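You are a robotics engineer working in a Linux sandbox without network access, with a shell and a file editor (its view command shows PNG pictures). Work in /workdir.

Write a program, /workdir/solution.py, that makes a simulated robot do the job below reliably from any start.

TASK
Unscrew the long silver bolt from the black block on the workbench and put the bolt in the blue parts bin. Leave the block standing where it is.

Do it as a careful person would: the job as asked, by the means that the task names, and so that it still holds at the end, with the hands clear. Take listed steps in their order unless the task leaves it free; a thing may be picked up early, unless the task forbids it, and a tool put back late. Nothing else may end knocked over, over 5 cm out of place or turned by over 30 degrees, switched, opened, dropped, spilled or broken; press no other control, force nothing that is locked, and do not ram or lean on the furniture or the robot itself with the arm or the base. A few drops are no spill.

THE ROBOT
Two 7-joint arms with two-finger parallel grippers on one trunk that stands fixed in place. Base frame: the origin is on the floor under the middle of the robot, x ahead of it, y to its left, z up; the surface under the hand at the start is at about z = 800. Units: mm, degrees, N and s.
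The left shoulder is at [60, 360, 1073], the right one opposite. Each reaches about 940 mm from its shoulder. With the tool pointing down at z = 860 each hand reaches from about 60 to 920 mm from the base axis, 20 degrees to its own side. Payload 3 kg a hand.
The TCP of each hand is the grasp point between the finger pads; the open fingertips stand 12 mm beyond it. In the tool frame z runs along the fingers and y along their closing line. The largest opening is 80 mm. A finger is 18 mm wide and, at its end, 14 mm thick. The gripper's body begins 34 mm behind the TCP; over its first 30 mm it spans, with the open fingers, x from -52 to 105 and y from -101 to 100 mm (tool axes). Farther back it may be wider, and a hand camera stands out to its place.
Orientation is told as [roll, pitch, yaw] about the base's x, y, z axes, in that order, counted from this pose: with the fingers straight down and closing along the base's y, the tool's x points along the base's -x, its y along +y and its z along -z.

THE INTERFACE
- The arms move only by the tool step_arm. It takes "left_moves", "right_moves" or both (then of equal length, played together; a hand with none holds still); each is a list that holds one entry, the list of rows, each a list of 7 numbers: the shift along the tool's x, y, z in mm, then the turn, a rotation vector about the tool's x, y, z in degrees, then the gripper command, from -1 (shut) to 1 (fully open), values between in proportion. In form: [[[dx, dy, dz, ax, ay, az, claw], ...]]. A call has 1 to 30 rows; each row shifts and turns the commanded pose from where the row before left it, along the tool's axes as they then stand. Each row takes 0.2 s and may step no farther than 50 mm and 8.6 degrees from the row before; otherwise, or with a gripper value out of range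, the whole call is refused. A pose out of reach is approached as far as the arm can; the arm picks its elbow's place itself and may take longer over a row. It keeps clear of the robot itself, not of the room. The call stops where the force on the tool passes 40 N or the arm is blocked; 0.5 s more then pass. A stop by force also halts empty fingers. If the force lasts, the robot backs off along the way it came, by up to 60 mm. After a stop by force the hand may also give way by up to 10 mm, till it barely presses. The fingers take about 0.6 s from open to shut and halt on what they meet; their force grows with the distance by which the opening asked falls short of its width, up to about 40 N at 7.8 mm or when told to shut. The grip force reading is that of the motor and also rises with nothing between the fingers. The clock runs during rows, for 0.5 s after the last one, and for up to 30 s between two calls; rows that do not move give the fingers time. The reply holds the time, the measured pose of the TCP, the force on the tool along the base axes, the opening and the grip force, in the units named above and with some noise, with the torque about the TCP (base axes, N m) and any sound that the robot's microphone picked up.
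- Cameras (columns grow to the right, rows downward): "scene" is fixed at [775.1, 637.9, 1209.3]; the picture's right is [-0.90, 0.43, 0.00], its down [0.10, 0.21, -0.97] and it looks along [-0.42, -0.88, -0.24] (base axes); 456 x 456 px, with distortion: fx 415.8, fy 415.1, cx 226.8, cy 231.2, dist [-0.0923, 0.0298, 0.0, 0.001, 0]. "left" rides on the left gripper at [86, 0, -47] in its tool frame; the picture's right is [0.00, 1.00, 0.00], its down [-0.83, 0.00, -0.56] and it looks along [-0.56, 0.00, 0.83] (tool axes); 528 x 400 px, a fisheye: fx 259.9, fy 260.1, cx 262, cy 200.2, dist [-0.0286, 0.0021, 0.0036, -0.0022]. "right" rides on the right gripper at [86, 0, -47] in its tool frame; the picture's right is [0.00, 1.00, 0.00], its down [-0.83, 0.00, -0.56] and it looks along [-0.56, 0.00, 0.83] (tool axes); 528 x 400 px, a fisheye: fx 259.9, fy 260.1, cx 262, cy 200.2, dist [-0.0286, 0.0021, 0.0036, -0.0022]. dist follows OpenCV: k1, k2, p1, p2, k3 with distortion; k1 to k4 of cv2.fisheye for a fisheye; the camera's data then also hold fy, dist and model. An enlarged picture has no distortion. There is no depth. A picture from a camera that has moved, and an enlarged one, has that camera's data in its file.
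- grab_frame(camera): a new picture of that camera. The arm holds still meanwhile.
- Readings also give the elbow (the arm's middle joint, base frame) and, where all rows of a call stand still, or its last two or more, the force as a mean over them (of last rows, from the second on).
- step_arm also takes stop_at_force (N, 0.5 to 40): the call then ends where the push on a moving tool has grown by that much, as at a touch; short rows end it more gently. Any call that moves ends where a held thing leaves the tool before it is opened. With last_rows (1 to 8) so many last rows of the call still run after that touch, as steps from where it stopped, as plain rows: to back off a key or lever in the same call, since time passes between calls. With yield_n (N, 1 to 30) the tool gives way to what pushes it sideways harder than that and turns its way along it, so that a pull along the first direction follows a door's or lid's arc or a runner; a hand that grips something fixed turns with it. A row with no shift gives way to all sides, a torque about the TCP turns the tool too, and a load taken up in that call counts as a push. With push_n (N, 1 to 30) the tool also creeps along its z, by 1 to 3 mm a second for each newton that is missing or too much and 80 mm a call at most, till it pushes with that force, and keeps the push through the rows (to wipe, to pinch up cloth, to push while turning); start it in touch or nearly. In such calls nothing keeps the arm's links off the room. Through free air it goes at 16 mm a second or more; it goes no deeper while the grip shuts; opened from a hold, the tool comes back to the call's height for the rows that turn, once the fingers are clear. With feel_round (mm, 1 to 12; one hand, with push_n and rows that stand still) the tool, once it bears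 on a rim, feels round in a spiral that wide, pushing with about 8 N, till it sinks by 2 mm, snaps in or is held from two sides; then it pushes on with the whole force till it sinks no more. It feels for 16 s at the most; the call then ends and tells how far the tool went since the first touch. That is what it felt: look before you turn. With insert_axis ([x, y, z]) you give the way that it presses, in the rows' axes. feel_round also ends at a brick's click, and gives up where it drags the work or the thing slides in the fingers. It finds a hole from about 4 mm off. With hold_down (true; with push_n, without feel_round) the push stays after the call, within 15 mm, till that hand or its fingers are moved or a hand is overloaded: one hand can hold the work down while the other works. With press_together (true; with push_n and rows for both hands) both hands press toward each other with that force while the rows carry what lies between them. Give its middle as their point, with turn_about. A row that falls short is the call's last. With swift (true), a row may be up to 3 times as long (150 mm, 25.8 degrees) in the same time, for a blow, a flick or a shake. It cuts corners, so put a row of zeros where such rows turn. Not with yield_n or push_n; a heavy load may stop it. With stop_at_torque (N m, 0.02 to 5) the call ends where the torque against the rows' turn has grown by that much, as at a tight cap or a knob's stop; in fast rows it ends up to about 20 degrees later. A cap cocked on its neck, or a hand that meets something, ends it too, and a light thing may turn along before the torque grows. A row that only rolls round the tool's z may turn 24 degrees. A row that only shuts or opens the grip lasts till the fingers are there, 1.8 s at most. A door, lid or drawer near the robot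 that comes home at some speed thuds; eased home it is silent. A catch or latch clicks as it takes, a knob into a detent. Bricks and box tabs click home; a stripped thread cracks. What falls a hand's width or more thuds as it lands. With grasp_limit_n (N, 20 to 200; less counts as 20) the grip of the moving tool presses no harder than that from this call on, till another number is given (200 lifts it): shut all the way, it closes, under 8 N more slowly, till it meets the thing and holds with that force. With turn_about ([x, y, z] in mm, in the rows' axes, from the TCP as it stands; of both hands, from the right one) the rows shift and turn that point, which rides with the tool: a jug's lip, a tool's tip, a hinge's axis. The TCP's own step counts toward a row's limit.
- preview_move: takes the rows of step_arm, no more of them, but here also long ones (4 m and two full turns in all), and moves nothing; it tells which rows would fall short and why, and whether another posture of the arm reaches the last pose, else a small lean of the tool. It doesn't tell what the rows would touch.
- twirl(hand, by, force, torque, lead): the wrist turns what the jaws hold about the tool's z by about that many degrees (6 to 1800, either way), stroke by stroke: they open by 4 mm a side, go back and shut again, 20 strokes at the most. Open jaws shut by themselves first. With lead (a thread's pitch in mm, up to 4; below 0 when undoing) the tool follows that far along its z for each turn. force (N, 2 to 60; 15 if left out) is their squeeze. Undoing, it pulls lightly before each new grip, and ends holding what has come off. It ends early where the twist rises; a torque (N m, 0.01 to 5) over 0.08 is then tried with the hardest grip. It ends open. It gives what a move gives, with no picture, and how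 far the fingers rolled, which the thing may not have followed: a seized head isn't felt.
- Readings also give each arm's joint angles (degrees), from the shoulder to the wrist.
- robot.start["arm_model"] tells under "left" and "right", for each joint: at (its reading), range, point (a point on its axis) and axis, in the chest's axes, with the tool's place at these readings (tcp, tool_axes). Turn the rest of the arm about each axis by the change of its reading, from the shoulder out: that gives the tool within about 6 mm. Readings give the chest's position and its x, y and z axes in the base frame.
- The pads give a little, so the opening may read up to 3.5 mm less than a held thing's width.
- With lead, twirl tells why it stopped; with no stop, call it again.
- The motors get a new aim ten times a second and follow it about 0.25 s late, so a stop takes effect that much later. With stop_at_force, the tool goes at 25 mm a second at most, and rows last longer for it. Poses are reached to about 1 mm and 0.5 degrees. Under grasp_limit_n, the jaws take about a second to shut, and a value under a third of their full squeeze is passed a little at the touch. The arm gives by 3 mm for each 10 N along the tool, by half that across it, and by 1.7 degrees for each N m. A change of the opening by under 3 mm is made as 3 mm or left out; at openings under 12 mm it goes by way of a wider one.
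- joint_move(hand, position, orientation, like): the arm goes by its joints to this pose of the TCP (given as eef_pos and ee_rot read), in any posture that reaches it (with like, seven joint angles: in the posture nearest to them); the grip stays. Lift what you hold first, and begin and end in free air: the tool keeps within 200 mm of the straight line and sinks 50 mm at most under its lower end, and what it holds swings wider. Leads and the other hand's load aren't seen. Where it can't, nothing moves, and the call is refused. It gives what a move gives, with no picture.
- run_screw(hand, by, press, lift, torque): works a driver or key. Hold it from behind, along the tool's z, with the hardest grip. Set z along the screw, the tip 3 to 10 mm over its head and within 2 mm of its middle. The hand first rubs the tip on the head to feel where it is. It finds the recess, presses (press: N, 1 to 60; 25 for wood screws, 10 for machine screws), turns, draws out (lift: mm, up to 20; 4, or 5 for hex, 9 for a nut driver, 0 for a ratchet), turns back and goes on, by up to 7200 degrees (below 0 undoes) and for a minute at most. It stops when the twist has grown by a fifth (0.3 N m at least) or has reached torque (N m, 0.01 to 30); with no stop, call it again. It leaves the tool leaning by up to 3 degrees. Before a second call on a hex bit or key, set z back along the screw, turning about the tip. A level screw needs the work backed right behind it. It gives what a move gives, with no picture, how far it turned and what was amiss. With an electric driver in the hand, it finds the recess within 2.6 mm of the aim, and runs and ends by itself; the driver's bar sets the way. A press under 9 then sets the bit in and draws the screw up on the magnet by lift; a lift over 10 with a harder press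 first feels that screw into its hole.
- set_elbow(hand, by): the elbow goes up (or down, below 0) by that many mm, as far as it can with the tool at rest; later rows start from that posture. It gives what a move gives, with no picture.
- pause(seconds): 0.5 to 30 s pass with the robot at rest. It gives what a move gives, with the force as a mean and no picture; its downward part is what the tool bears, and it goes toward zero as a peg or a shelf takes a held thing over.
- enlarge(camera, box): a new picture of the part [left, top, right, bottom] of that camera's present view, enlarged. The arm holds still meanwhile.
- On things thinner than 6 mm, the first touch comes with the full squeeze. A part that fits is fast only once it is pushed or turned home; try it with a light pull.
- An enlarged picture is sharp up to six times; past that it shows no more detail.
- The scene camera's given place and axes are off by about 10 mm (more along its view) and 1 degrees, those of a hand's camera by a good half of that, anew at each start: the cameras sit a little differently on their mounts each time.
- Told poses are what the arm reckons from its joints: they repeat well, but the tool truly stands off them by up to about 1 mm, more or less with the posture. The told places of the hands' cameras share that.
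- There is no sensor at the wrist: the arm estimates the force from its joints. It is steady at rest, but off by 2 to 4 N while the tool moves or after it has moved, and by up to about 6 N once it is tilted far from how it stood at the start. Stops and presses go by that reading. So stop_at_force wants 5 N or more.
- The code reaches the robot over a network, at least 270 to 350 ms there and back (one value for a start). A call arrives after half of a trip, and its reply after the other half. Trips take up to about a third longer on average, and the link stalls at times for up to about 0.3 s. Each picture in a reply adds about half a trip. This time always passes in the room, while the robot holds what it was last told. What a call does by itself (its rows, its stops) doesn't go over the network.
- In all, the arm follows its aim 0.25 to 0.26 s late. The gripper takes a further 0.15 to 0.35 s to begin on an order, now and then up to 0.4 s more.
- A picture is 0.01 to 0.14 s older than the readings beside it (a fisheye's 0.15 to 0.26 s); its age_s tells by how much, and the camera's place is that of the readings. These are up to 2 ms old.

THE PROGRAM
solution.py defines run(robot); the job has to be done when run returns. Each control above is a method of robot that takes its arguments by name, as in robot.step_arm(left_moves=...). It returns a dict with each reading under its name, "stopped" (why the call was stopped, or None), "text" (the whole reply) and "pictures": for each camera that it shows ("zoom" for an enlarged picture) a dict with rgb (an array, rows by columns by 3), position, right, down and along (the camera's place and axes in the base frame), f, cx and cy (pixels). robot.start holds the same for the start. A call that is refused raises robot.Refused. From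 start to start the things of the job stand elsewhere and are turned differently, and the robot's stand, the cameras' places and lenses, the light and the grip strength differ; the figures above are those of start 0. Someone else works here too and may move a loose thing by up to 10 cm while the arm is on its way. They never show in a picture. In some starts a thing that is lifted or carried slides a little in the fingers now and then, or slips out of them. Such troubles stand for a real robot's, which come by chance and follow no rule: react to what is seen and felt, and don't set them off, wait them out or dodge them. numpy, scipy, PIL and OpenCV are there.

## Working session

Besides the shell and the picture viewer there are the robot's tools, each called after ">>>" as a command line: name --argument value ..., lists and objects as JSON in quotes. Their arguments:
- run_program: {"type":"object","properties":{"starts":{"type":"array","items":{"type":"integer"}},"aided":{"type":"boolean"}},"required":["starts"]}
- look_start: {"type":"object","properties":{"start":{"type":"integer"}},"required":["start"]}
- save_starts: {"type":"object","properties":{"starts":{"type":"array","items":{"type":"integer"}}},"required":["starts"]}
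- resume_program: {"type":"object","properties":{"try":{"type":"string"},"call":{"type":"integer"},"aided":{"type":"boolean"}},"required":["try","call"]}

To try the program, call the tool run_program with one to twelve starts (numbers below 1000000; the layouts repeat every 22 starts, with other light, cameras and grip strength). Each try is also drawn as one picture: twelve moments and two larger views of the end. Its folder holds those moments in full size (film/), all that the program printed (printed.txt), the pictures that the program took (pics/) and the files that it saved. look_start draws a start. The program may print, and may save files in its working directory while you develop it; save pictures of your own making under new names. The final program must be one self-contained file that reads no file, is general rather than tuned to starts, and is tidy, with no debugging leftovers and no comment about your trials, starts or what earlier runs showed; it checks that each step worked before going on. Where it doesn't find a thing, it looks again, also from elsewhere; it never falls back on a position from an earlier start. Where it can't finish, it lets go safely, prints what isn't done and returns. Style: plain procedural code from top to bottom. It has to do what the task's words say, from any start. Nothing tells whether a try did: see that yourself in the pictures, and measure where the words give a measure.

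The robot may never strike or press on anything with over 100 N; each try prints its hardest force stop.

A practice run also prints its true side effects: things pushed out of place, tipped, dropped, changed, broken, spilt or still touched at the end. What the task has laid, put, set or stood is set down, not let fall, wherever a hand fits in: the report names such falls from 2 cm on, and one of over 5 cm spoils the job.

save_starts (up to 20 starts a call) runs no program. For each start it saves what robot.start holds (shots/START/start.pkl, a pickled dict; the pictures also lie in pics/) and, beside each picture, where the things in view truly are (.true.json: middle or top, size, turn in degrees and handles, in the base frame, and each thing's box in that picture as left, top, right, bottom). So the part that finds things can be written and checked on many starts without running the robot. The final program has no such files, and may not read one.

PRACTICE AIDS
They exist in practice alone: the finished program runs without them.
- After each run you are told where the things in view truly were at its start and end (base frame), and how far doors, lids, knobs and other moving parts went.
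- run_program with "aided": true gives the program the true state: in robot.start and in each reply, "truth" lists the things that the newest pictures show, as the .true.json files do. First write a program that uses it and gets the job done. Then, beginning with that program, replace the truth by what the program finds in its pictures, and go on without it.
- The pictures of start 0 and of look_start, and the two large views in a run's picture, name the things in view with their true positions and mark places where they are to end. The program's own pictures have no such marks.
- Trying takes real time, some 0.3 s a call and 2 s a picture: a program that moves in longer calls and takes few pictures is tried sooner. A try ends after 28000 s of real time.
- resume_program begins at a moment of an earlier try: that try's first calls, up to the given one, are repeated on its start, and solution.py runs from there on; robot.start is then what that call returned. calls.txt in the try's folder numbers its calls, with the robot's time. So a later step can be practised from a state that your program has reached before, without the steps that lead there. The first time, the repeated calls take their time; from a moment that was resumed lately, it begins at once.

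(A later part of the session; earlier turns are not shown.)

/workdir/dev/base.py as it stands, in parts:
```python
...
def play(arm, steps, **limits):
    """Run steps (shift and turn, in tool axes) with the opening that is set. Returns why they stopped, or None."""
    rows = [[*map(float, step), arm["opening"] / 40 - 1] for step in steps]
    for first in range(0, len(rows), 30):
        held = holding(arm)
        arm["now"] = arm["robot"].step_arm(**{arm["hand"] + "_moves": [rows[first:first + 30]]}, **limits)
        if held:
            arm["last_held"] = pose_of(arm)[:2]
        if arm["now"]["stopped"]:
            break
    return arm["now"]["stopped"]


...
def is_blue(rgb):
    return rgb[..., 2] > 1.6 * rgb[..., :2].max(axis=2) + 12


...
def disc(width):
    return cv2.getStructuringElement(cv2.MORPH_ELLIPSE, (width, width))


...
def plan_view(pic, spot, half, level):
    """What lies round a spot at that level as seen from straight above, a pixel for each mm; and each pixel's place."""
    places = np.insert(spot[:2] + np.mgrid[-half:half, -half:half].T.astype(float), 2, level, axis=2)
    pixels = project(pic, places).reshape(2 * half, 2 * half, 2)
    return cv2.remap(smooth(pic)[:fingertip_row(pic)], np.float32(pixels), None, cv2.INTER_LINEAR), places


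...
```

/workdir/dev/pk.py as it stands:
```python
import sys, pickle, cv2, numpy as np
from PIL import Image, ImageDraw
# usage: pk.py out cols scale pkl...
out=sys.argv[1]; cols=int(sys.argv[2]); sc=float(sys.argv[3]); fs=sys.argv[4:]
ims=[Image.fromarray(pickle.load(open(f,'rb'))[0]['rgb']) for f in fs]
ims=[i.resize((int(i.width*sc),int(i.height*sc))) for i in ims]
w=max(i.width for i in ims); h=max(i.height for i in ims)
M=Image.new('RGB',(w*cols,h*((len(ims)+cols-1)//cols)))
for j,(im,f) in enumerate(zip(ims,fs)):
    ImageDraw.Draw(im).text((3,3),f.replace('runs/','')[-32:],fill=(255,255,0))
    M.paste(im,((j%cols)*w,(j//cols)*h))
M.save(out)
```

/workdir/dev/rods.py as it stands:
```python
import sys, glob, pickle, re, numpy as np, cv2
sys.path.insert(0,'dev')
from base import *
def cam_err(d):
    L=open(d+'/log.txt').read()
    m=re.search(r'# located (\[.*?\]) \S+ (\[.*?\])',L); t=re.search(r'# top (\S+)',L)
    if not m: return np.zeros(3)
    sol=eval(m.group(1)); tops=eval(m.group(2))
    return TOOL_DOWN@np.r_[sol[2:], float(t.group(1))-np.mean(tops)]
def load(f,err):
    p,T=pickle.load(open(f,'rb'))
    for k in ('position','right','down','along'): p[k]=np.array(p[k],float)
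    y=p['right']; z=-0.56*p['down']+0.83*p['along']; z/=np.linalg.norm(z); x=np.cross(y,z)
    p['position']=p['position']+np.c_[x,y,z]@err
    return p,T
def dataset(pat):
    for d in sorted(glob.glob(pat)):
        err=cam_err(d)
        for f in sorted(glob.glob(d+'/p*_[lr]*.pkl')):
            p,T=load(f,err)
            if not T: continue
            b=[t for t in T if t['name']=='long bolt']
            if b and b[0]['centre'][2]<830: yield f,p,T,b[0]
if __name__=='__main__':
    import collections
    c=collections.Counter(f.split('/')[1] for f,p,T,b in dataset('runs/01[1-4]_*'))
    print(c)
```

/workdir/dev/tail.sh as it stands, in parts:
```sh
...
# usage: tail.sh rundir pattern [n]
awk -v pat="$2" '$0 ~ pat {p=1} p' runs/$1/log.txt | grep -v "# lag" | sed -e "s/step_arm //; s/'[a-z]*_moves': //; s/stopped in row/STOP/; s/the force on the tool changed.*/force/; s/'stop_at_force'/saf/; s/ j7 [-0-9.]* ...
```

>>> run_program --starts '[14,15,18,20,21]' --aided true

```text
start 14: the program ran to its end; ended at 614 s after 271 calls; force stops 0; side effects: bolt was dropped, not set down; long bolt was let fall 12 cm into its place; picture: runs/015_start14/film.png
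truly, at the start (base frame, mm): long bolt middle [463.0, 82.0, 880.0], turned -90.0 degrees; parts bin middle [618.0, -145.0, 838.0], turned -150.0 degrees; dowel pin middle [522.0, -479.0, 831.0], turned -90.0 degrees; dowel pin middle [522.0, -507.0, 831.0], turned -90.0 degrees; dowel pin middle [522.0, -535.0, 831.0], turned -90.0 degrees; vise release button middle [816.0, 127.0, 848.0], slid to -0.0 (shut 0.0, open 6.0); test block middle [470.0, 100.0, 834.0], turned -90.0 degrees; pin rack middle [522.0, -535.0, 811.0], turned -90.0 degrees; parts bin middle [664.0, -490.0, 838.0], turned -90.0 degrees; medium bolt middle [652.0, -477.0, 807.0], turned -8.0 degrees; vise jaw middle [864.0, 196.0, 833.0], slid to 61.6 (shut 0.0, open 97.0); vise handle middle [864.0, 14.0, 847.0], turned to 0.0 degrees (shut 0.0, open 360.0); medium bolt middle [691.0, -513.0, 810.0], turned 48.0 degrees; medium bolt middle [714.0, -503.0, 807.0], turned -179.0 degrees
truly, at the end (base frame, mm): long bolt middle [450.0, -253.0, 804.0], turned 89.0 degrees; parts bin middle [618.0, -145.0, 838.0], turned -150.0 degrees; vise release button middle [816.0, 127.0, 848.0], slid to -0.0 (shut 0.0, open 6.0); vise handle middle [864.0, 14.0, 847.0], turned to 0.0 degrees (shut 0.0, open 360.0); vise jaw middle [864.0, 196.0, 833.0], slid to 61.6 (shut 0.0, open 97.0); test block middle [470.0, 99.0, 834.0], turned -90.0 degrees
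truly, parts that move: vise release button slides from 0 (shut) to 6 (open) mm: -0 at the start, -0 to -0 on the way, -0 at the end; vise jaw slides from 0 (shut) to 97 (open) mm: 61.6 at the start, 61.6 to 61.6 on the way, 61.6 at the end; vise handle turns from 0 (shut) to 360 (open) degrees: 0 at the start, 0 to 0 on the way, 0 at the end
Not done: the bolt isn't in the blue bin, because the bolt slipped out and lies where the hand doesn't fit.

start 15: the program ran to its end; ended at 338 s after 146 calls; force stops 0; side effects: long bolt was let fall 3 cm into its place; picture: runs/015_start15/film.png
truly, at the start (base frame, mm): long bolt middle [513.0, 132.0, 880.0], turned -90.0 degrees; parts bin middle [547.0, -145.0, 838.0], turned -173.0 degrees; dowel pin middle [572.0, -429.0, 831.0], turned -90.0 degrees; dowel pin middle [572.0, -457.0, 831.0], turned -90.0 degrees; test block middle [520.0, 150.0, 834.0], turned -90.0 degrees; dowel pin middle [572.0, -485.0, 831.0], turned -90.0 degrees; pin rack middle [572.0, -485.0, 811.0], turned -90.0 degrees; parts bin middle [714.0, -440.0, 838.0], turned -90.0 degrees; medium bolt middle [702.0, -427.0, 807.0], turned -8.0 degrees; short bolt middle [721.0, -430.0, 814.0], turned -139.0 degrees; vise release button middle [866.0, 177.0, 848.0], slid to -0.0 (shut 0.0, open 6.0); medium bolt middle [732.0, -435.0, 807.0], turned -124.0 degrees
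truly, at the end (base frame, mm): long bolt middle [527.0, 172.0, 889.0], turned -64.0 degrees; parts bin middle [547.0, -145.0, 838.0], turned -173.0 degrees; test block middle [521.0, 151.0, 834.0], turned -89.0 degrees; vise release button middle [866.0, 177.0, 848.0], slid to -0.0 (shut 0.0, open 6.0); vise jaw middle [914.0, 246.0, 833.0], slid to 61.6 (shut 0.0, open 97.0)
truly, parts that move: vise release button slides from 0 (shut) to 6 (open) mm: -0 at the start, -0 to -0 on the way, -0 at the end; vise handle turns from 0 (shut) to 360 (open) degrees: 0 at the start, 0 to 0 on the way, 0 at the end; vise jaw slides from 0 (shut) to 97 (open) mm: 61.6 at the start, 61.6 to 61.6 on the way, 61.6 at the end
Not done: the bolt isn't in the blue bin, because lost.

start 18: the program ran to its end; ended at 357 s after 147 calls; force stops 0; side effects: none; picture: runs/015_start18/film.png
truly, at the start (base frame, mm): long bolt middle [463.0, 82.0, 880.0], turned -90.0 degrees; parts bin middle [505.0, -134.0, 838.0], turned -153.0 degrees; test block middle [470.0, 100.0, 834.0], turned -90.0 degrees; vise release button middle [816.0, 127.0, 848.0], slid to -0.0 (shut 0.0, open 6.0); vise jaw middle [864.0, 196.0, 833.0], slid to 61.6 (shut 0.0, open 97.0); dowel pin middle [522.0, -479.0, 831.0], turned -90.0 degrees; dowel pin middle [522.0, -507.0, 831.0], turned -90.0 degrees; vise handle middle [864.0, 14.0, 847.0], turned to 0.0 degrees (shut 0.0, open 360.0); dowel pin middle [522.0, -535.0, 831.0], turned -90.0 degrees
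truly, at the end (base frame, mm): long bolt middle [491.0, 89.0, 892.0], turned 176.0 degrees; parts bin middle [505.0, -134.0, 838.0], turned -153.0 degrees; test block middle [470.0, 99.0, 834.0], turned -90.0 degrees; vise release button middle [816.0, 127.0, 848.0], slid to -0.0 (shut 0.0, open 6.0); vise jaw middle [864.0, 196.0, 833.0], slid to 61.6 (shut 0.0, open 97.0)
truly, parts that move: vise release button slides from 0 (shut) to 6 (open) mm: -0 at the start, -0 to -0 on the way, -0 at the end; vise jaw slides from 0 (shut) to 97 (open) mm: 61.6 at the start, 61.6 to 61.6 on the way, 61.6 at the end; vise handle turns from 0 (shut) to 360 (open) degrees: 0 at the start, 0 to 0 on the way, 0 at the end
Not done: the bolt isn't in the blue bin, because lost.

start 20: the program ran to its end; ended at 515 s after 222 calls; force stops 0; side effects: none; picture: runs/015_start20/film.png
truly, at the start (base frame, mm): long bolt middle [463.0, 132.0, 880.0], turned -90.0 degrees; parts bin middle [602.0, -94.0, 838.0], turned 159.0 degrees; test block middle [470.0, 150.0, 834.0], turned -90.0 degrees; vise release button middle [816.0, 177.0, 848.0], slid to -0.0 (shut 0.0, open 6.0); dowel pin middle [522.0, -429.0, 831.0], turned -90.0 degrees; dowel pin middle [522.0, -457.0, 831.0], turned -90.0 degrees; vise jaw middle [864.0, 246.0, 833.0], slid to 61.6 (shut 0.0, open 97.0); dowel pin middle [522.0, -485.0, 831.0], turned -90.0 degrees; parts bin middle [664.0, -440.0, 838.0], turned -90.0 degrees; vise handle middle [864.0, 64.0, 847.0], turned to 0.0 degrees (shut 0.0, open 360.0); pin rack middle [522.0, -485.0, 811.0], turned -90.0 degrees
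truly, at the end (base frame, mm): long bolt middle [554.0, -161.0, 807.0], turned -98.0 degrees; parts bin middle [544.0, -164.0, 838.0], turned 157.0 degrees; dowel pin middle [522.0, -429.0, 831.0], turned -90.0 degrees; test block middle [469.0, 150.0, 834.0], turned -90.0 degrees; dowel pin middle [522.0, -457.0, 831.0], turned -90.0 degrees; parts bin middle [664.0, -440.0, 838.0], turned -90.0 degrees; dowel pin middle [522.0, -485.0, 831.0], turned -90.0 degrees; pin rack middle [522.0, -485.0, 811.0], turned -90.0 degrees
truly, parts that move: vise release button slides from 0 (shut) to 6 (open) mm: -0 at the start, -0 to -0 on the way, -0 at the end; vise jaw slides from 0 (shut) to 97 (open) mm: 61.6 at the start, 61.6 to 61.6 on the way, 61.6 at the end; vise handle turns from 0 (shut) to 360 (open) degrees: 0 at the start, 0 to 0 on the way, 0 at the end

start 21: the program ran to its end; ended at 525 s after 229 calls; force stops 0; side effects: none; picture: runs/015_start21/film.png
truly, at the start (base frame, mm): long bolt middle [462.0, 32.0, 880.0], turned -90.0 degrees; parts bin middle [558.0, -202.0, 838.0], turned 179.0 degrees; dowel pin middle [522.0, -529.0, 831.0], turned -90.0 degrees; dowel pin middle [522.0, -557.0, 831.0], turned -90.0 degrees; parts bin middle [664.0, -540.0, 838.0], turned -90.0 degrees; dowel pin middle [522.0, -585.0, 831.0], turned -90.0 degrees; short bolt middle [671.0, -530.0, 814.0], turned -139.0 degrees; medium bolt middle [652.0, -526.0, 807.0], turned -8.0 degrees; test block middle [470.0, 50.0, 834.0], turned -90.0 degrees; short bolt middle [675.0, -528.0, 807.0], turned -123.0 degrees; medium bolt middle [683.0, -534.0, 807.0], turned -124.0 degrees; pin rack middle [522.0, -585.0, 811.0], turned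 -90.0 degrees; medium bolt middle [691.0, -563.0, 810.0], turned 48.0 degrees; medium bolt middle [714.0, -552.0, 807.0], turned -179.0 degrees; vise release button middle [815.0, 77.0, 848.0], slid to -0.0 (shut 0.0, open 6.0); parts bin middle [664.0, -660.0, 838.0], turned -90.0 degrees
truly, at the end (base frame, mm): long bolt middle [638.0, -248.0, 827.0], turned -147.0 degrees; parts bin middle [644.0, -235.0, 838.0], turned -178.0 degrees; vise handle middle [864.0, -36.0, 847.0], turned to 0.0 degrees (shut 0.0, open 360.0); parts bin middle [664.0, -540.0, 838.0], turned -90.0 degrees; vise release button middle [815.0, 77.0, 848.0], slid to -0.0 (shut 0.0, open 6.0); dowel pin middle [522.0, -529.0, 831.0], turned -90.0 degrees; medium bolt middle [691.0, -563.0, 810.0], turned 48.0 degrees; test block middle [469.0, 50.0, 834.0], turned -90.0 degrees; dowel pin middle [522.0, -557.0, 831.0], turned -90.0 degrees; hex nut middle [870.0, -558.0, 816.0], turned -90.0 degrees; dowel pin middle [522.0, -585.0, 831.0], turned -90.0 degrees
truly, parts that move: vise release button slides from 0 (shut) to 6 (open) mm: -0 at the start, -0 to -0 on the way, -0 at the end; vise handle turns from 0 (shut) to 360 (open) degrees: 0 at the start, 0 to 0 on the way, 0 at the end; vise jaw slides from 0 (shut) to 97 (open) mm: 61.6 at the start, 61.6 to 61.6 on the way, 61.6 at the end
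```

```bash
cd /workdir; python3 dev/sumd.py 015 | cut -c1-200; python3 dev/pk.py /tmp/a.png 3 1 $(for s in 14 15 18 20 21; do ls runs/015_start$s/p*.pkl | tail -1; done)
```

```text
== 015_start14 Not done: the bolt isn't in the blue bin, because the bolt slipped out and lies where the hand doesn't fit.
   130 looks 4 true [570,-45,804] y95 found [[572,-47,804],7,[[13,-119],[-36,-98]]] grip [20,[90,0,9]] True 47.8
   153 looks 4 true [594,-14,804] y-128 found [[595,-16,804],52,[[-24,-114],[-71,-132]]] grip [20,[0,12,9]] True 4.6
   176 looks 4 true [407,29,804] y-172 found [[410,28,804],9,[[115,-264],[64,-244]]] grip [0,[0,0,9]] True 4.6
   ! 185 443.4 st j7 42.8   stopped in row 4 (right hand): the held thing left the tool; the commanded pose 
   193 looks 4 true [350,32,804] y95 found [[354,31,804],9,[[163,-296],[111,-276]]] grip [0,[0,0,9]] True 4.6
   227 looks 10 true [256,127,804] y83 found [[258,126,804],176,[[149,-401],[192,-430]]] grip [0,[0,0,9]] True 4.6
   ! 237 549.3 st j7 -142.5   stopped in row 6 (right hand): the held thing left the tool; the commanded pos
   245 looks 4 true [437,51,804] y-67 found [[435,49,804],23,[[83,-263],[38,-257]]] grip [20,[0,-12,9]] True 11.3
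   ! 255 589.4 st j7 -182.0   stopped in row 8 (right hand): the held thing left the tool; the commanded pos
   271 looks 8 true [450,-253,804] y89 found [[840.0,77.0,824.0],0,[[-303.0,-80.0],[-303.0,-80.0]]] grip []
   end [450, -253, 804] y89 bin [618, -145, 838] y-150 block [470, 99, 834] y-90
== 015_start15 Not done: the bolt isn't in the blue bin, because lost.
   146 looks 12 true [527,172,889] y-64 found None
   end [527, 172, 889] y-64 bin [547, -145, 838] y-173 block [521, 151, 834] y-89
== 015_start18 Not done: the bolt isn't in the blue bin, because lost.
   147 looks 14 true [491,89,892] y176 found None
   end [491, 89, 892] y176 bin [505, -134, 838] y-153 block [470, 99, 834] y-90
== 015_start20 
   134 looks 5 true [548,-4,824] y-137 found [[550,-1,824],0,[[59,-152],[59,-152]]] grip [0,[0,0,9]] True 10.3
   157 looks 4 true [512,-96,804] y148 found [[508,-96,804],56,[[64,-23],[55,-74]]] grip [20,[90,0,-8]] True 47.8
   180 looks 4 true [505,28,804] y-178 found [[508,28,804],93,[[100,-139],[121,-184]]] grip [0,[0,12,9]] True 4.7
   202 looks 4 true [587,166,804] y-46 found [[591,169,804],46,[[100,-298],[81,-350]]] grip [0,[0,0,9]] True 4.7
   213 release [0.0, -20.0] 832.3 [18.0, -15.0, 157.0] 13.4
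   end [554, -161, 807] y-98 bin [544, -164, 838] y157 block [469, 150, 834] y-90
== 015_start21 
   140 looks 4 true [522,-89,824] y40 found [[520,-87,824],0,[[36,-114],[36,-114]]] grip [0,[0,0,3]] True 10.4
   162 looks 4 true [535,-96,804] y109 found [[535,-96,804],18,[[46,-97],[-3,-113]]] grip [20,[90,0,9]] True 47.9
   187 looks 4 true [577,-158,824] y-79 found [[573,-154,824],0,[[64,-84],[64,-84]]] grip [0,[0,0,3]] True 5.3
   209 looks 4 true [600,-133,824] y-90 found [[597,-128,824],0,[[39,-109],[39,-109]]] grip [0,[60,0,9]] True 5.3
   220 release [0.0, 0.0] 845.4 [-18.0, 0.0, 2.0] 0.0
   end [638, -248, 827] y-147 bin [644, -235, 838] y-178 block [469, 50, 834] y-90
```

View /tmp/a.png

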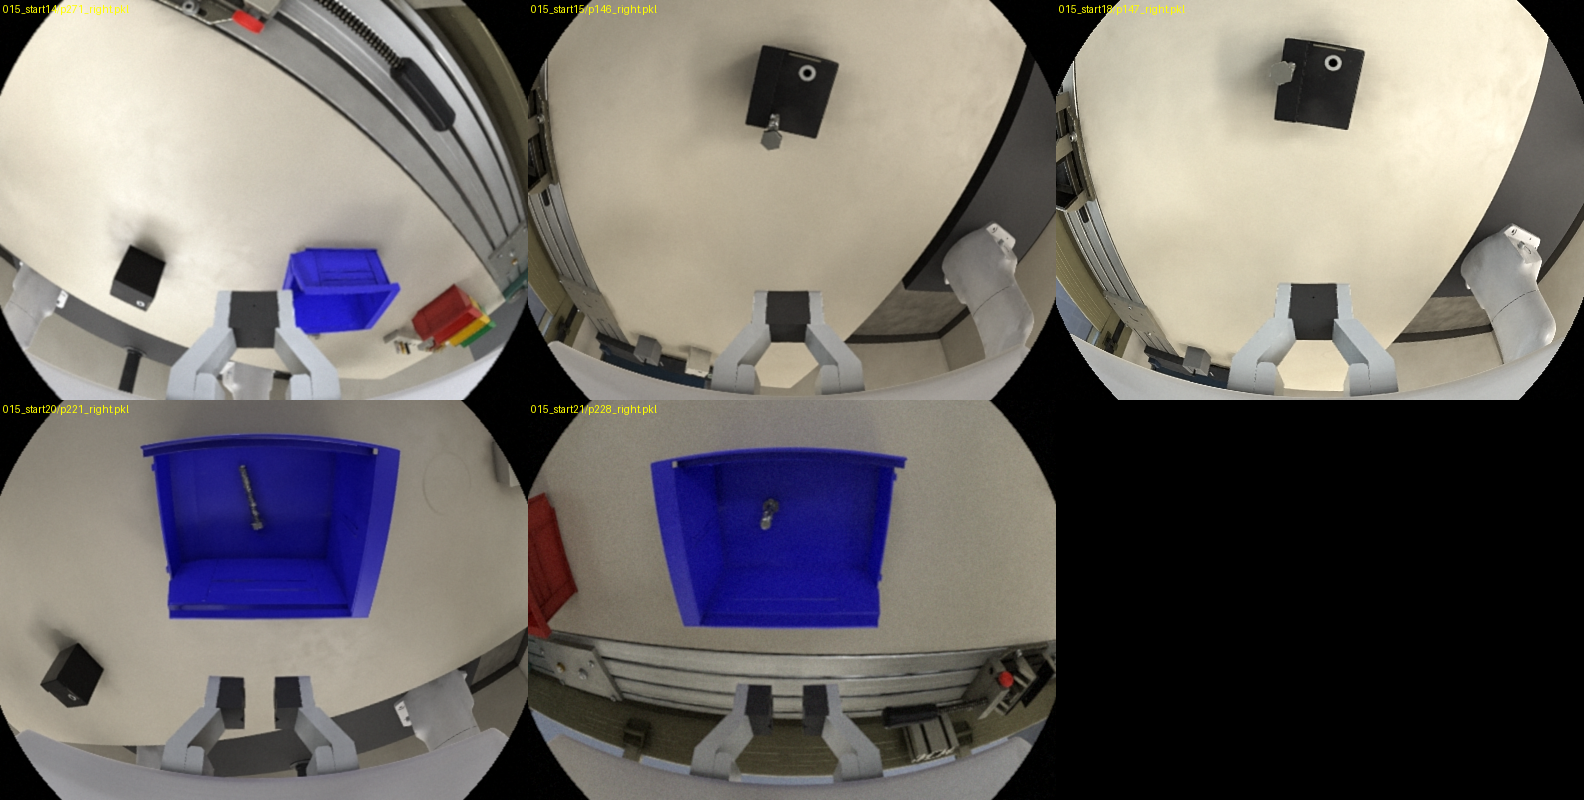

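```bash
cd /workdir; for r in "180,186" "232,238" "250,271"; do awk -v r=$r 'BEGIN{split(r,a,",")} /^[0-9]/{n=$1} n>=a[1]&&n<=a[2]' runs/015_start14/log.txt | sed -e "s/step_arm //; s/'[a-z]*_moves': //; s/stopped in row/STOP/; s/the force on the tool changed.*/force/; s/'stop_at_force'/saf/; s/, /,/g; s/; bin.*//" | cut -c1-170; echo; done; grep -h "sound\|thud" runs/015_start14/calls.txt | head -3
```

```text
180 433.6 r {8,saf: 6} [410.1,28.8,816.7] [0.2,-0.1,8.6] F [0.2,0.5,-2.2] o 29.9 0.2 j7 52.5    
181 436.3 r {12,saf: 5} [410.2,28.6,812.4] [0.2,-0.1,8.6] F [1.5,-0.6,0.2] o 29.9 0.1 j7 52.8   STOP 8 (right hand): force
182 437.4 r {1} [410.4,28.6,813.7] [0.2,-0.1,8.6] F [1.3,-0.3,0.1] o 29.9 0.0 j7 52.7    
183 439.4 r {3} [410.3,28.5,813.7] [0.2,-0.1,8.6] F [0.9,-0.4,0.2] o 4.6 29.2 j7 52.7    
184 441.5 r {5} [410.4,28.3,836.7] [0.2,-0.1,8.6] F [0.5,-0.3,0.0] o 4.6 28.7 j7 50.8    
   # PICKED True 4.6
185 443.4 r {4} [410.0,29.0,942.0] [0.2,-0.1,8.6] F [0.0,-0.2,-1.5] o 0.0 22.6 j7 42.8   STOP 4 (right hand): the held thing left the tool; the commanded pose is now the 
186 446.1 r {9} [655.0,-122.8,942.4] [0.4,0.0,30.4] F [-1.2,1.1,-0.2] o 0.0 22.9 j7 -2.8    

232 540.7 r {12,saf: 5} [258.8,125.8,812.6] [-0.1,-0.2,175.7] F [1.2,-0.4,0.3] o 29.9 0.0 j7 -83.7   STOP 9 (right hand): force
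233 541.9 r {1} [258.6,125.7,813.5] [-0.1,-0.2,175.7] F [-0.2,0.5,0.4] o 29.9 0.1 j7 -83.8    
234 543.8 r {3} [258.7,125.8,813.6] [-0.1,-0.2,175.7] F [-0.3,0.8,0.2] o 4.6 29.4 j7 -83.8    
235 545.7 r {5} [258.5,125.1,836.6] [-0.1,-0.2,175.7] F [-0.4,-1.9,-2.4] o 4.6 29.1 j7 -86.1    
   # PICKED True 4.6
236 547.3 r {4} [258.2,124.8,943.2] [-0.1,-0.2,175.7] F [0.7,0.5,-0.7] o 4.6 29.2 j7 -99.3    
237 549.3 r {13} [395.9,-1.1,943.1] [-0.1,0.0,-168.9] F [0.8,-1.7,0.1] o 0.0 22.6 j7 -142.5   STOP 6 (right hand): the held thing left the tool; the commanded pose is now
238 551.7 r {8} [576.9,-168.9,942.7] [-0.2,-0.2,-149.5] F [-0.7,0.2,0.5] o 0.0 22.7 j7 -182.8    

250 580.8 r {12,saf: 5} [423.3,43.2,814.7] [-0.1,20.2,-156.9] F [1.4,1.6,-0.3] o 29.9 0.1 j7 -92.5   STOP 8 (right hand): force
251 581.9 r {1} [423.3,44.0,815.8] [-0.1,20.2,-157.0] F [0.6,0.0,-0.4] o 29.9 0.1 j7 -92.7    
252 583.8 r {3} [423.2,44.0,816.0] [-0.1,20.2,-157.0] F [0.6,0.0,0.3] o 11.3 28.6 j7 -92.8    
253 585.7 r {5} [423.1,43.2,839.1] [-0.1,20.2,-157.0] F [0.2,-0.5,-0.2] o 11.3 28.4 j7 -98.2    
   # PICKED True 11.3
254 587.1 r {3} [423.5,43.0,943.2] [-0.1,20.1,-157.0] F [0.0,-1.2,-0.5] o 11.3 28.7 j7 -125.9    
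255 589.4 r {8} [575.2,-161.1,943.2] [-0.1,0.4,-149.6] F [0.9,-0.5,-1.2] o 0.0 22.6 j7 -182.0   STOP 8 (right hand): the held thing left the tool; the commanded pose is n
256 590.5 r {1} [579.3,-167.3,943.5] [-0.1,0.4,-149.6] F [0.3,-2.0,0.9] o 0.0 22.7 j7 -182.8    
257 grab_frame r {}
   T bolt [450,-253,804] y89 t87
   # fit 16 [618.9,-144.7,210.3] 0.4
   # in bin []
258 596.0 r {19} [636.6,-87.7,1000.5] [0.0,-0.1,72.5] F [-1.6,-0.3,0.9] o 0.0 22.7 j7 -42.4    
259 grab_frame r {}
   T bolt [450,-253,804] y89 t87
   # in bin []
260 597.9 r {2} [591.1,-103.3,999.9] [-0.1,-0.1,74.9] F [1.6,-0.5,-0.5] o 0.0 22.6 j7 -45.7    
261 grab_frame r {}
   T bolt [450,-253,804] y89 t87
262 600.5 r {5} [561.2,36.1,1001.0] [0.1,0.2,74.1] F [1.0,0.2,-1.4] o 0.0 22.1 j7 -29.6    
263 grab_frame r {}
   T bolt [450,-253,804] y89 t87
264 603.3 r {6} [705.3,-101.0,999.4] [-0.1,-0.1,89.8] F [0.0,-1.3,-1.5] o 0.0 23.1 j7 -61.5    
265 grab_frame r {}
   T bolt [450,-253,804] y89 t87
266 605.7 r {4} [657.8,8.3,999.3] [-0.3,-0.1,73.2] F [0.0,-0.4,-1.0] o 0.0 22.3 j7 -35.2    
267 grab_frame r {}
   T bolt [450,-253,804] y89 t87
268 611.2 r {20} [757.7,-65.3,999.2] [-0.1,0.0,-141.5] F [0.9,0.6,0.1] o 0.0 23.0 j7 -183.7    
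269 grab_frame r {}
   T bolt [450,-253,804] y89 t87
270 613.7 r {4} [733.2,62.1,999.4] [-0.3,0.0,-145.3] F [-0.1,1.1,-1.6] o 0.0 22.8 j7 -177.6    
271 grab_frame r {}
   T bolt [450,-253,804] y89 t87
   # blob [822.0,131.0,804.0] 23 15
   # blob [840.0,86.0,804.0] 25 14
   # blob [812.0,152.0,804.0] 18 10
   # blob [848.0,71.0,804.0] 16 12
   # FOUND [[840.0,77.0,824.0],0,[[-303.0,-80.0],[-303.0,-80.0]]]
   # grip []
```

```bash
cd /workdir; ls shots | head -30; python3 - <<'EOF'
import json,glob,numpy as np
from PIL import Image
ims=[Image.open(f).convert('RGB') for f in ['shots/0/pics/000_scene.png','shots/0/pics/000_left.png','shots/0/pics/000_right.png']]
M=Image.new('RGB',(456+528*2,456)); x=0
for i in ims: M.paste(i,(x,0)); x+=i.width
M.save('/tmp/a.png')
seen={}
for f in glob.glob('shots/0/pics/*.true.json'):
    T=json.load(open(f)); T=T if isinstance(T,list) else T.get('things',T)
    for t in T: seen[(t['name'],tuple(t.get('centre',[])))]=t.get('size')
for k,v in sorted(seen.items()): print(k,v)
EOF
```

```text
0
1
10
11
12
13
14
15
16
17
18
19
2
20
21
3
4
5
6
7
8
9
('dowel pin', (522.0, -535.0, 831.0)) [10.0, 10.0, 50.0]
('dowel pin', (522.0, -507.0, 831.0)) [10.0, 10.0, 50.0]
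('dowel pin', (522.0, -479.0, 831.0)) [10.0, 10.0, 50.0]
('long bolt', (463.0, 82.0, 880.0)) [11.0, 13.0, 49.0]
('medium bolt', (652.0, -477.0, 807.0)) [11.0, 13.0, 36.0]
('parts bin', (654.0, -297.0, 838.0)) [105.0, 139.0, 76.0]
('parts bin', (664.0, -490.0, 838.0)) [105.0, 139.0, 76.0]
('pin rack', (522.0, -535.0, 811.0)) [150.0, 44.0, 22.0]
('short bolt', (671.0, -480.0, 814.0)) [11.0, 13.0, 30.0]
('test block', (470.0, 100.0, 834.0)) [62.0, 56.0, 67.0]
('vise jaw', (864.0, 196.0, 833.0)) None
('vise release button', (816.0, 127.0, 848.0)) None
```

View /tmp/a.png

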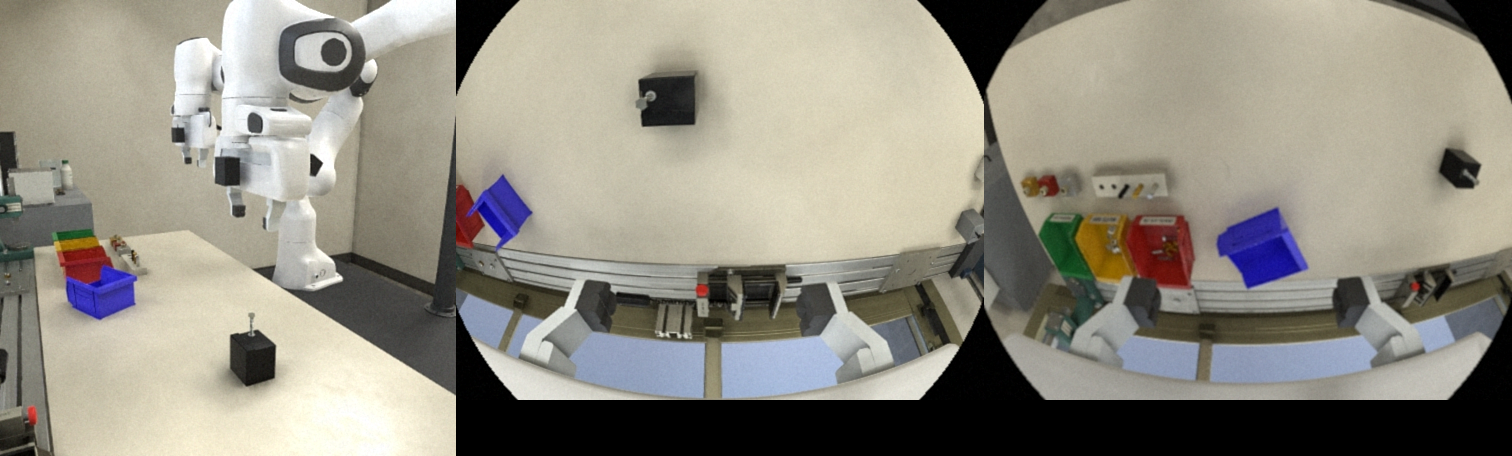

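```bash
cd /workdir; cat > dev/rod4.py <<'EOF'
import sys
sys.path.insert(0,'dev')
from rods import *
items=[('014_start15/p166',(523,-40)),('014_start15/p628',(523,-40)),('015_start14/p271',(800,77)),('015_start14/p269',(780,-50)),('015_start14/p257',(560,-300)),('014_start18/p132',(460,80)),('014_start21/p144',(450,20))]
for s in (20,21,14):
    L=open('runs/015_start%d/log.txt'%s).read().split('\n')
    for i,l in enumerate(L):
        if '# FOUND [[' in l and len(items)<18:
            n=max(int(x.split()[0]) for x in L[:i] if 'grab_frame' in x)
            items.append(('015_start%d/p%03d'%(s,n),eval(l[11:])[0][:2]))
rows=[]
for s,spot in items:
    d='runs/'+s.split('/')[0]
    f=glob.glob('runs/'+s+'*')[0]; p,T=load(f,cam_err(d))
    plan,places=plan_view(p,np.array(spot,float),100,804)
    shade = plan[..., 2] / np.percentile(plan[..., 2], 75).clip(1)
    ground = cv2.morphologyEx(shade, cv2.MORPH_CLOSE, disc(21))
    solid = cv2.dilate(np.uint8(is_blue(plan) | (ground < 0.4) | (shade < 0.24)), disc(5))
    dark=(shade < 0.84 * ground) > solid
    v=np.uint8(plan[...,::-1]).copy(); v[dark]=(0,0,255); v[solid>0]=v[solid>0]//2+np.uint8([0,60,0])
    rows.append(np.hstack([np.uint8(plan[...,::-1]),v]))
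while len(rows)%4: rows.append(rows[0]*0)
cv2.imwrite('/tmp/a.png',np.vstack([np.hstack(rows[i:i+4]) for i in range(0,len(rows),4)]))
EOF
python3 dev/rod4.py
```

```text
(no output)
```

View /tmp/a.png

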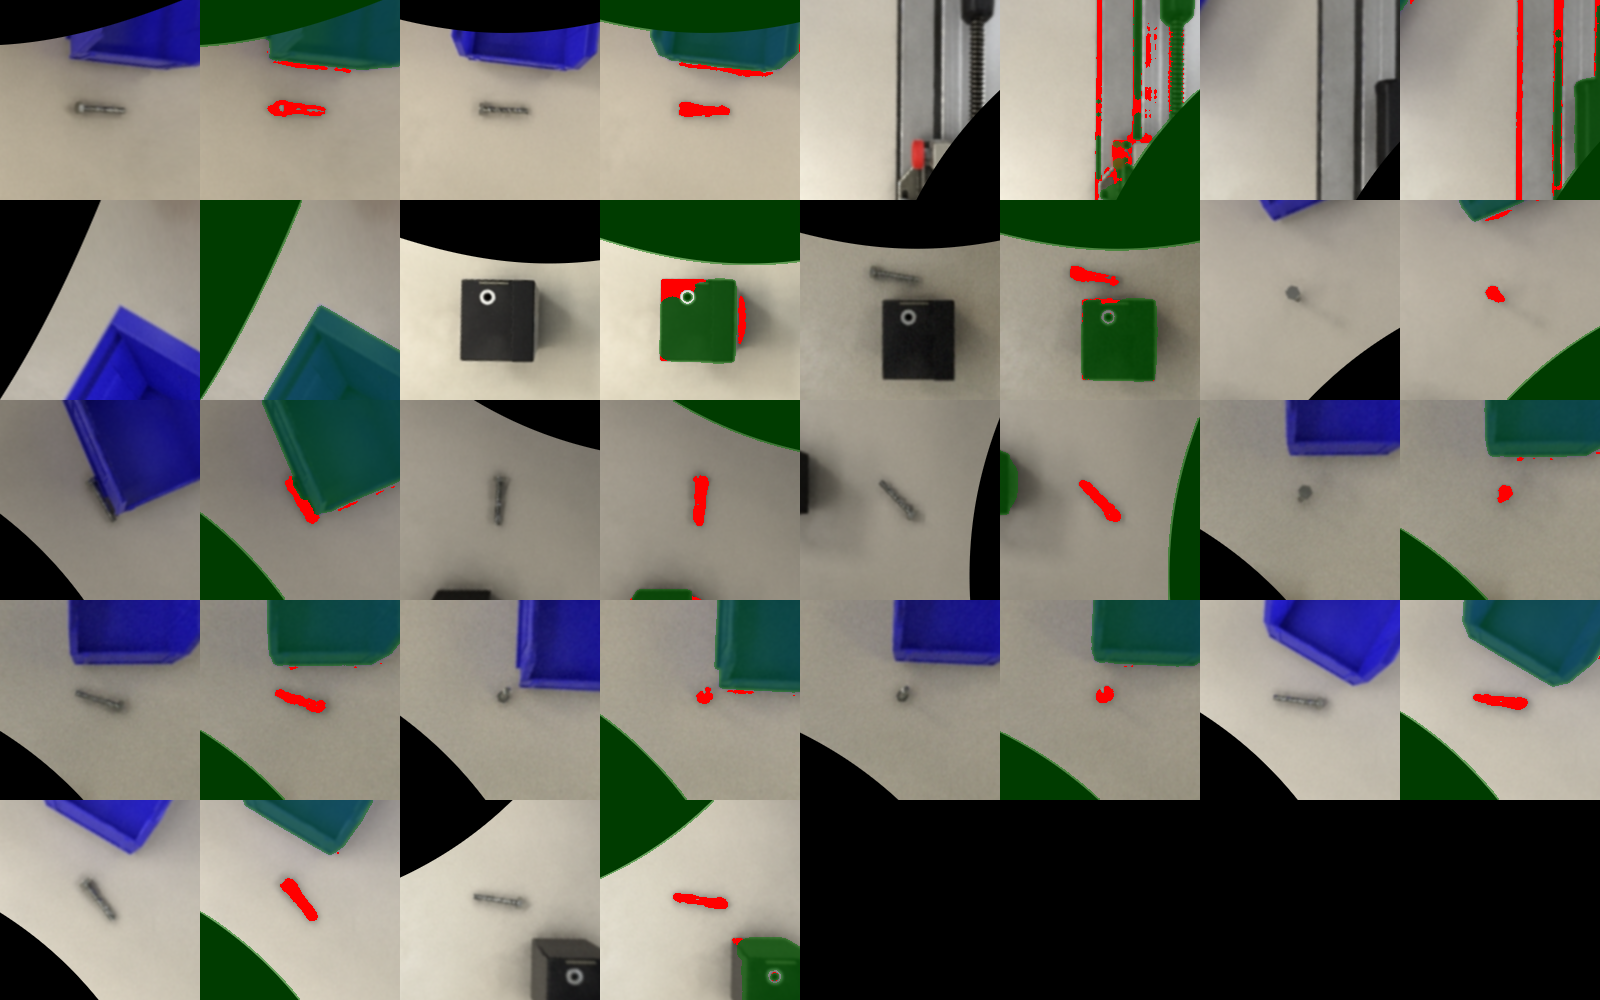

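```bash
cd /workdir; ls runs/011_start4 | grep -v pkl; grep -rl "side effects" runs/011_start4 | head; tail -3 runs/011_start4/calls.txt | cut -c1-200; printf 'def run(robot):\n    robot.pause(seconds=1)\n' > solution.py
```

```text
calls.txt
film
film.png
log.txt
pics
printed.txt
solution.py
120 296.3 s step_arm
121 296.7 s grab_frame
122 297.1 s enlarge
```

>>> resume_program --try "011_start4" --call 120

```text
start 4: the program ran to its end; ended at 298 s after 1 calls; force stops 0; side effects: none; picture: runs/016_start4/film.png
truly, at the start (base frame, mm): long bolt middle [463.0, 132.0, 880.0], turned -90.0 degrees; parts bin middle [672.0, 35.0, 838.0], turned 174.0 degrees; test block middle [470.0, 150.0, 834.0], turned -90.0 degrees; vise release button middle [816.0, 177.0, 848.0], slid to -0.0 (shut 0.0, open 6.0)
truly, at the end (base frame, mm): long bolt middle [591.0, 64.0, 804.0], turned 57.0 degrees; parts bin middle [672.0, 35.0, 838.0], turned 174.0 degrees; test block middle [470.0, 150.0, 834.0], turned -89.0 degrees; vise release button middle [816.0, 177.0, 848.0], slid to -0.0 (shut 0.0, open 6.0); vise handle middle [864.0, 64.0, 847.0], turned to 0.0 degrees (shut 0.0, open 360.0); vise jaw middle [864.0, 246.0, 833.0], slid to 61.6 (shut 0.0, open 97.0); dowel pin middle [522.0, -485.0, 831.0], turned -90.0 degrees; dowel pin middle [522.0, -457.0, 831.0], turned -90.0 degrees; dowel pin middle [522.0, -429.0, 831.0], turned -90.0 degrees; pin rack middle [522.0, -485.0, 811.0], turned -90.0 degrees; silver housing bushing middle [520.0, -630.0, 829.0], slid to 0.0 (shut 0.0, open 12.0); bearing housing middle [520.0, -630.0, 812.0], turned -90.0 degrees; red housing bushing middle [520.0, -695.0, 829.0], slid to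 0.0 (shut 0.0, open 12.0)
truly, parts that move: vise release button slides from 0 (shut) to 6 (open) mm: -0 at the start, -0 to -0 on the way, -0 at the end; silver housing bushing slides from 0 (shut) to 12 (open) mm: 0 at the start, 0 to 0 on the way, 0 at the end; red housing bushing slides from 0 (shut) to 12 (open) mm: 0 at the start, 0 to 0 on the way, 0 at the end; vise handle turns from 0 (shut) to 360 (open) degrees: 0 at the start, 0 to 0 on the way, 0 at the end; vise jaw slides from 0 (shut) to 97 (open) mm: 61.6 at the start, 61.6 to 61.6 on the way, 61.6 at the end
```

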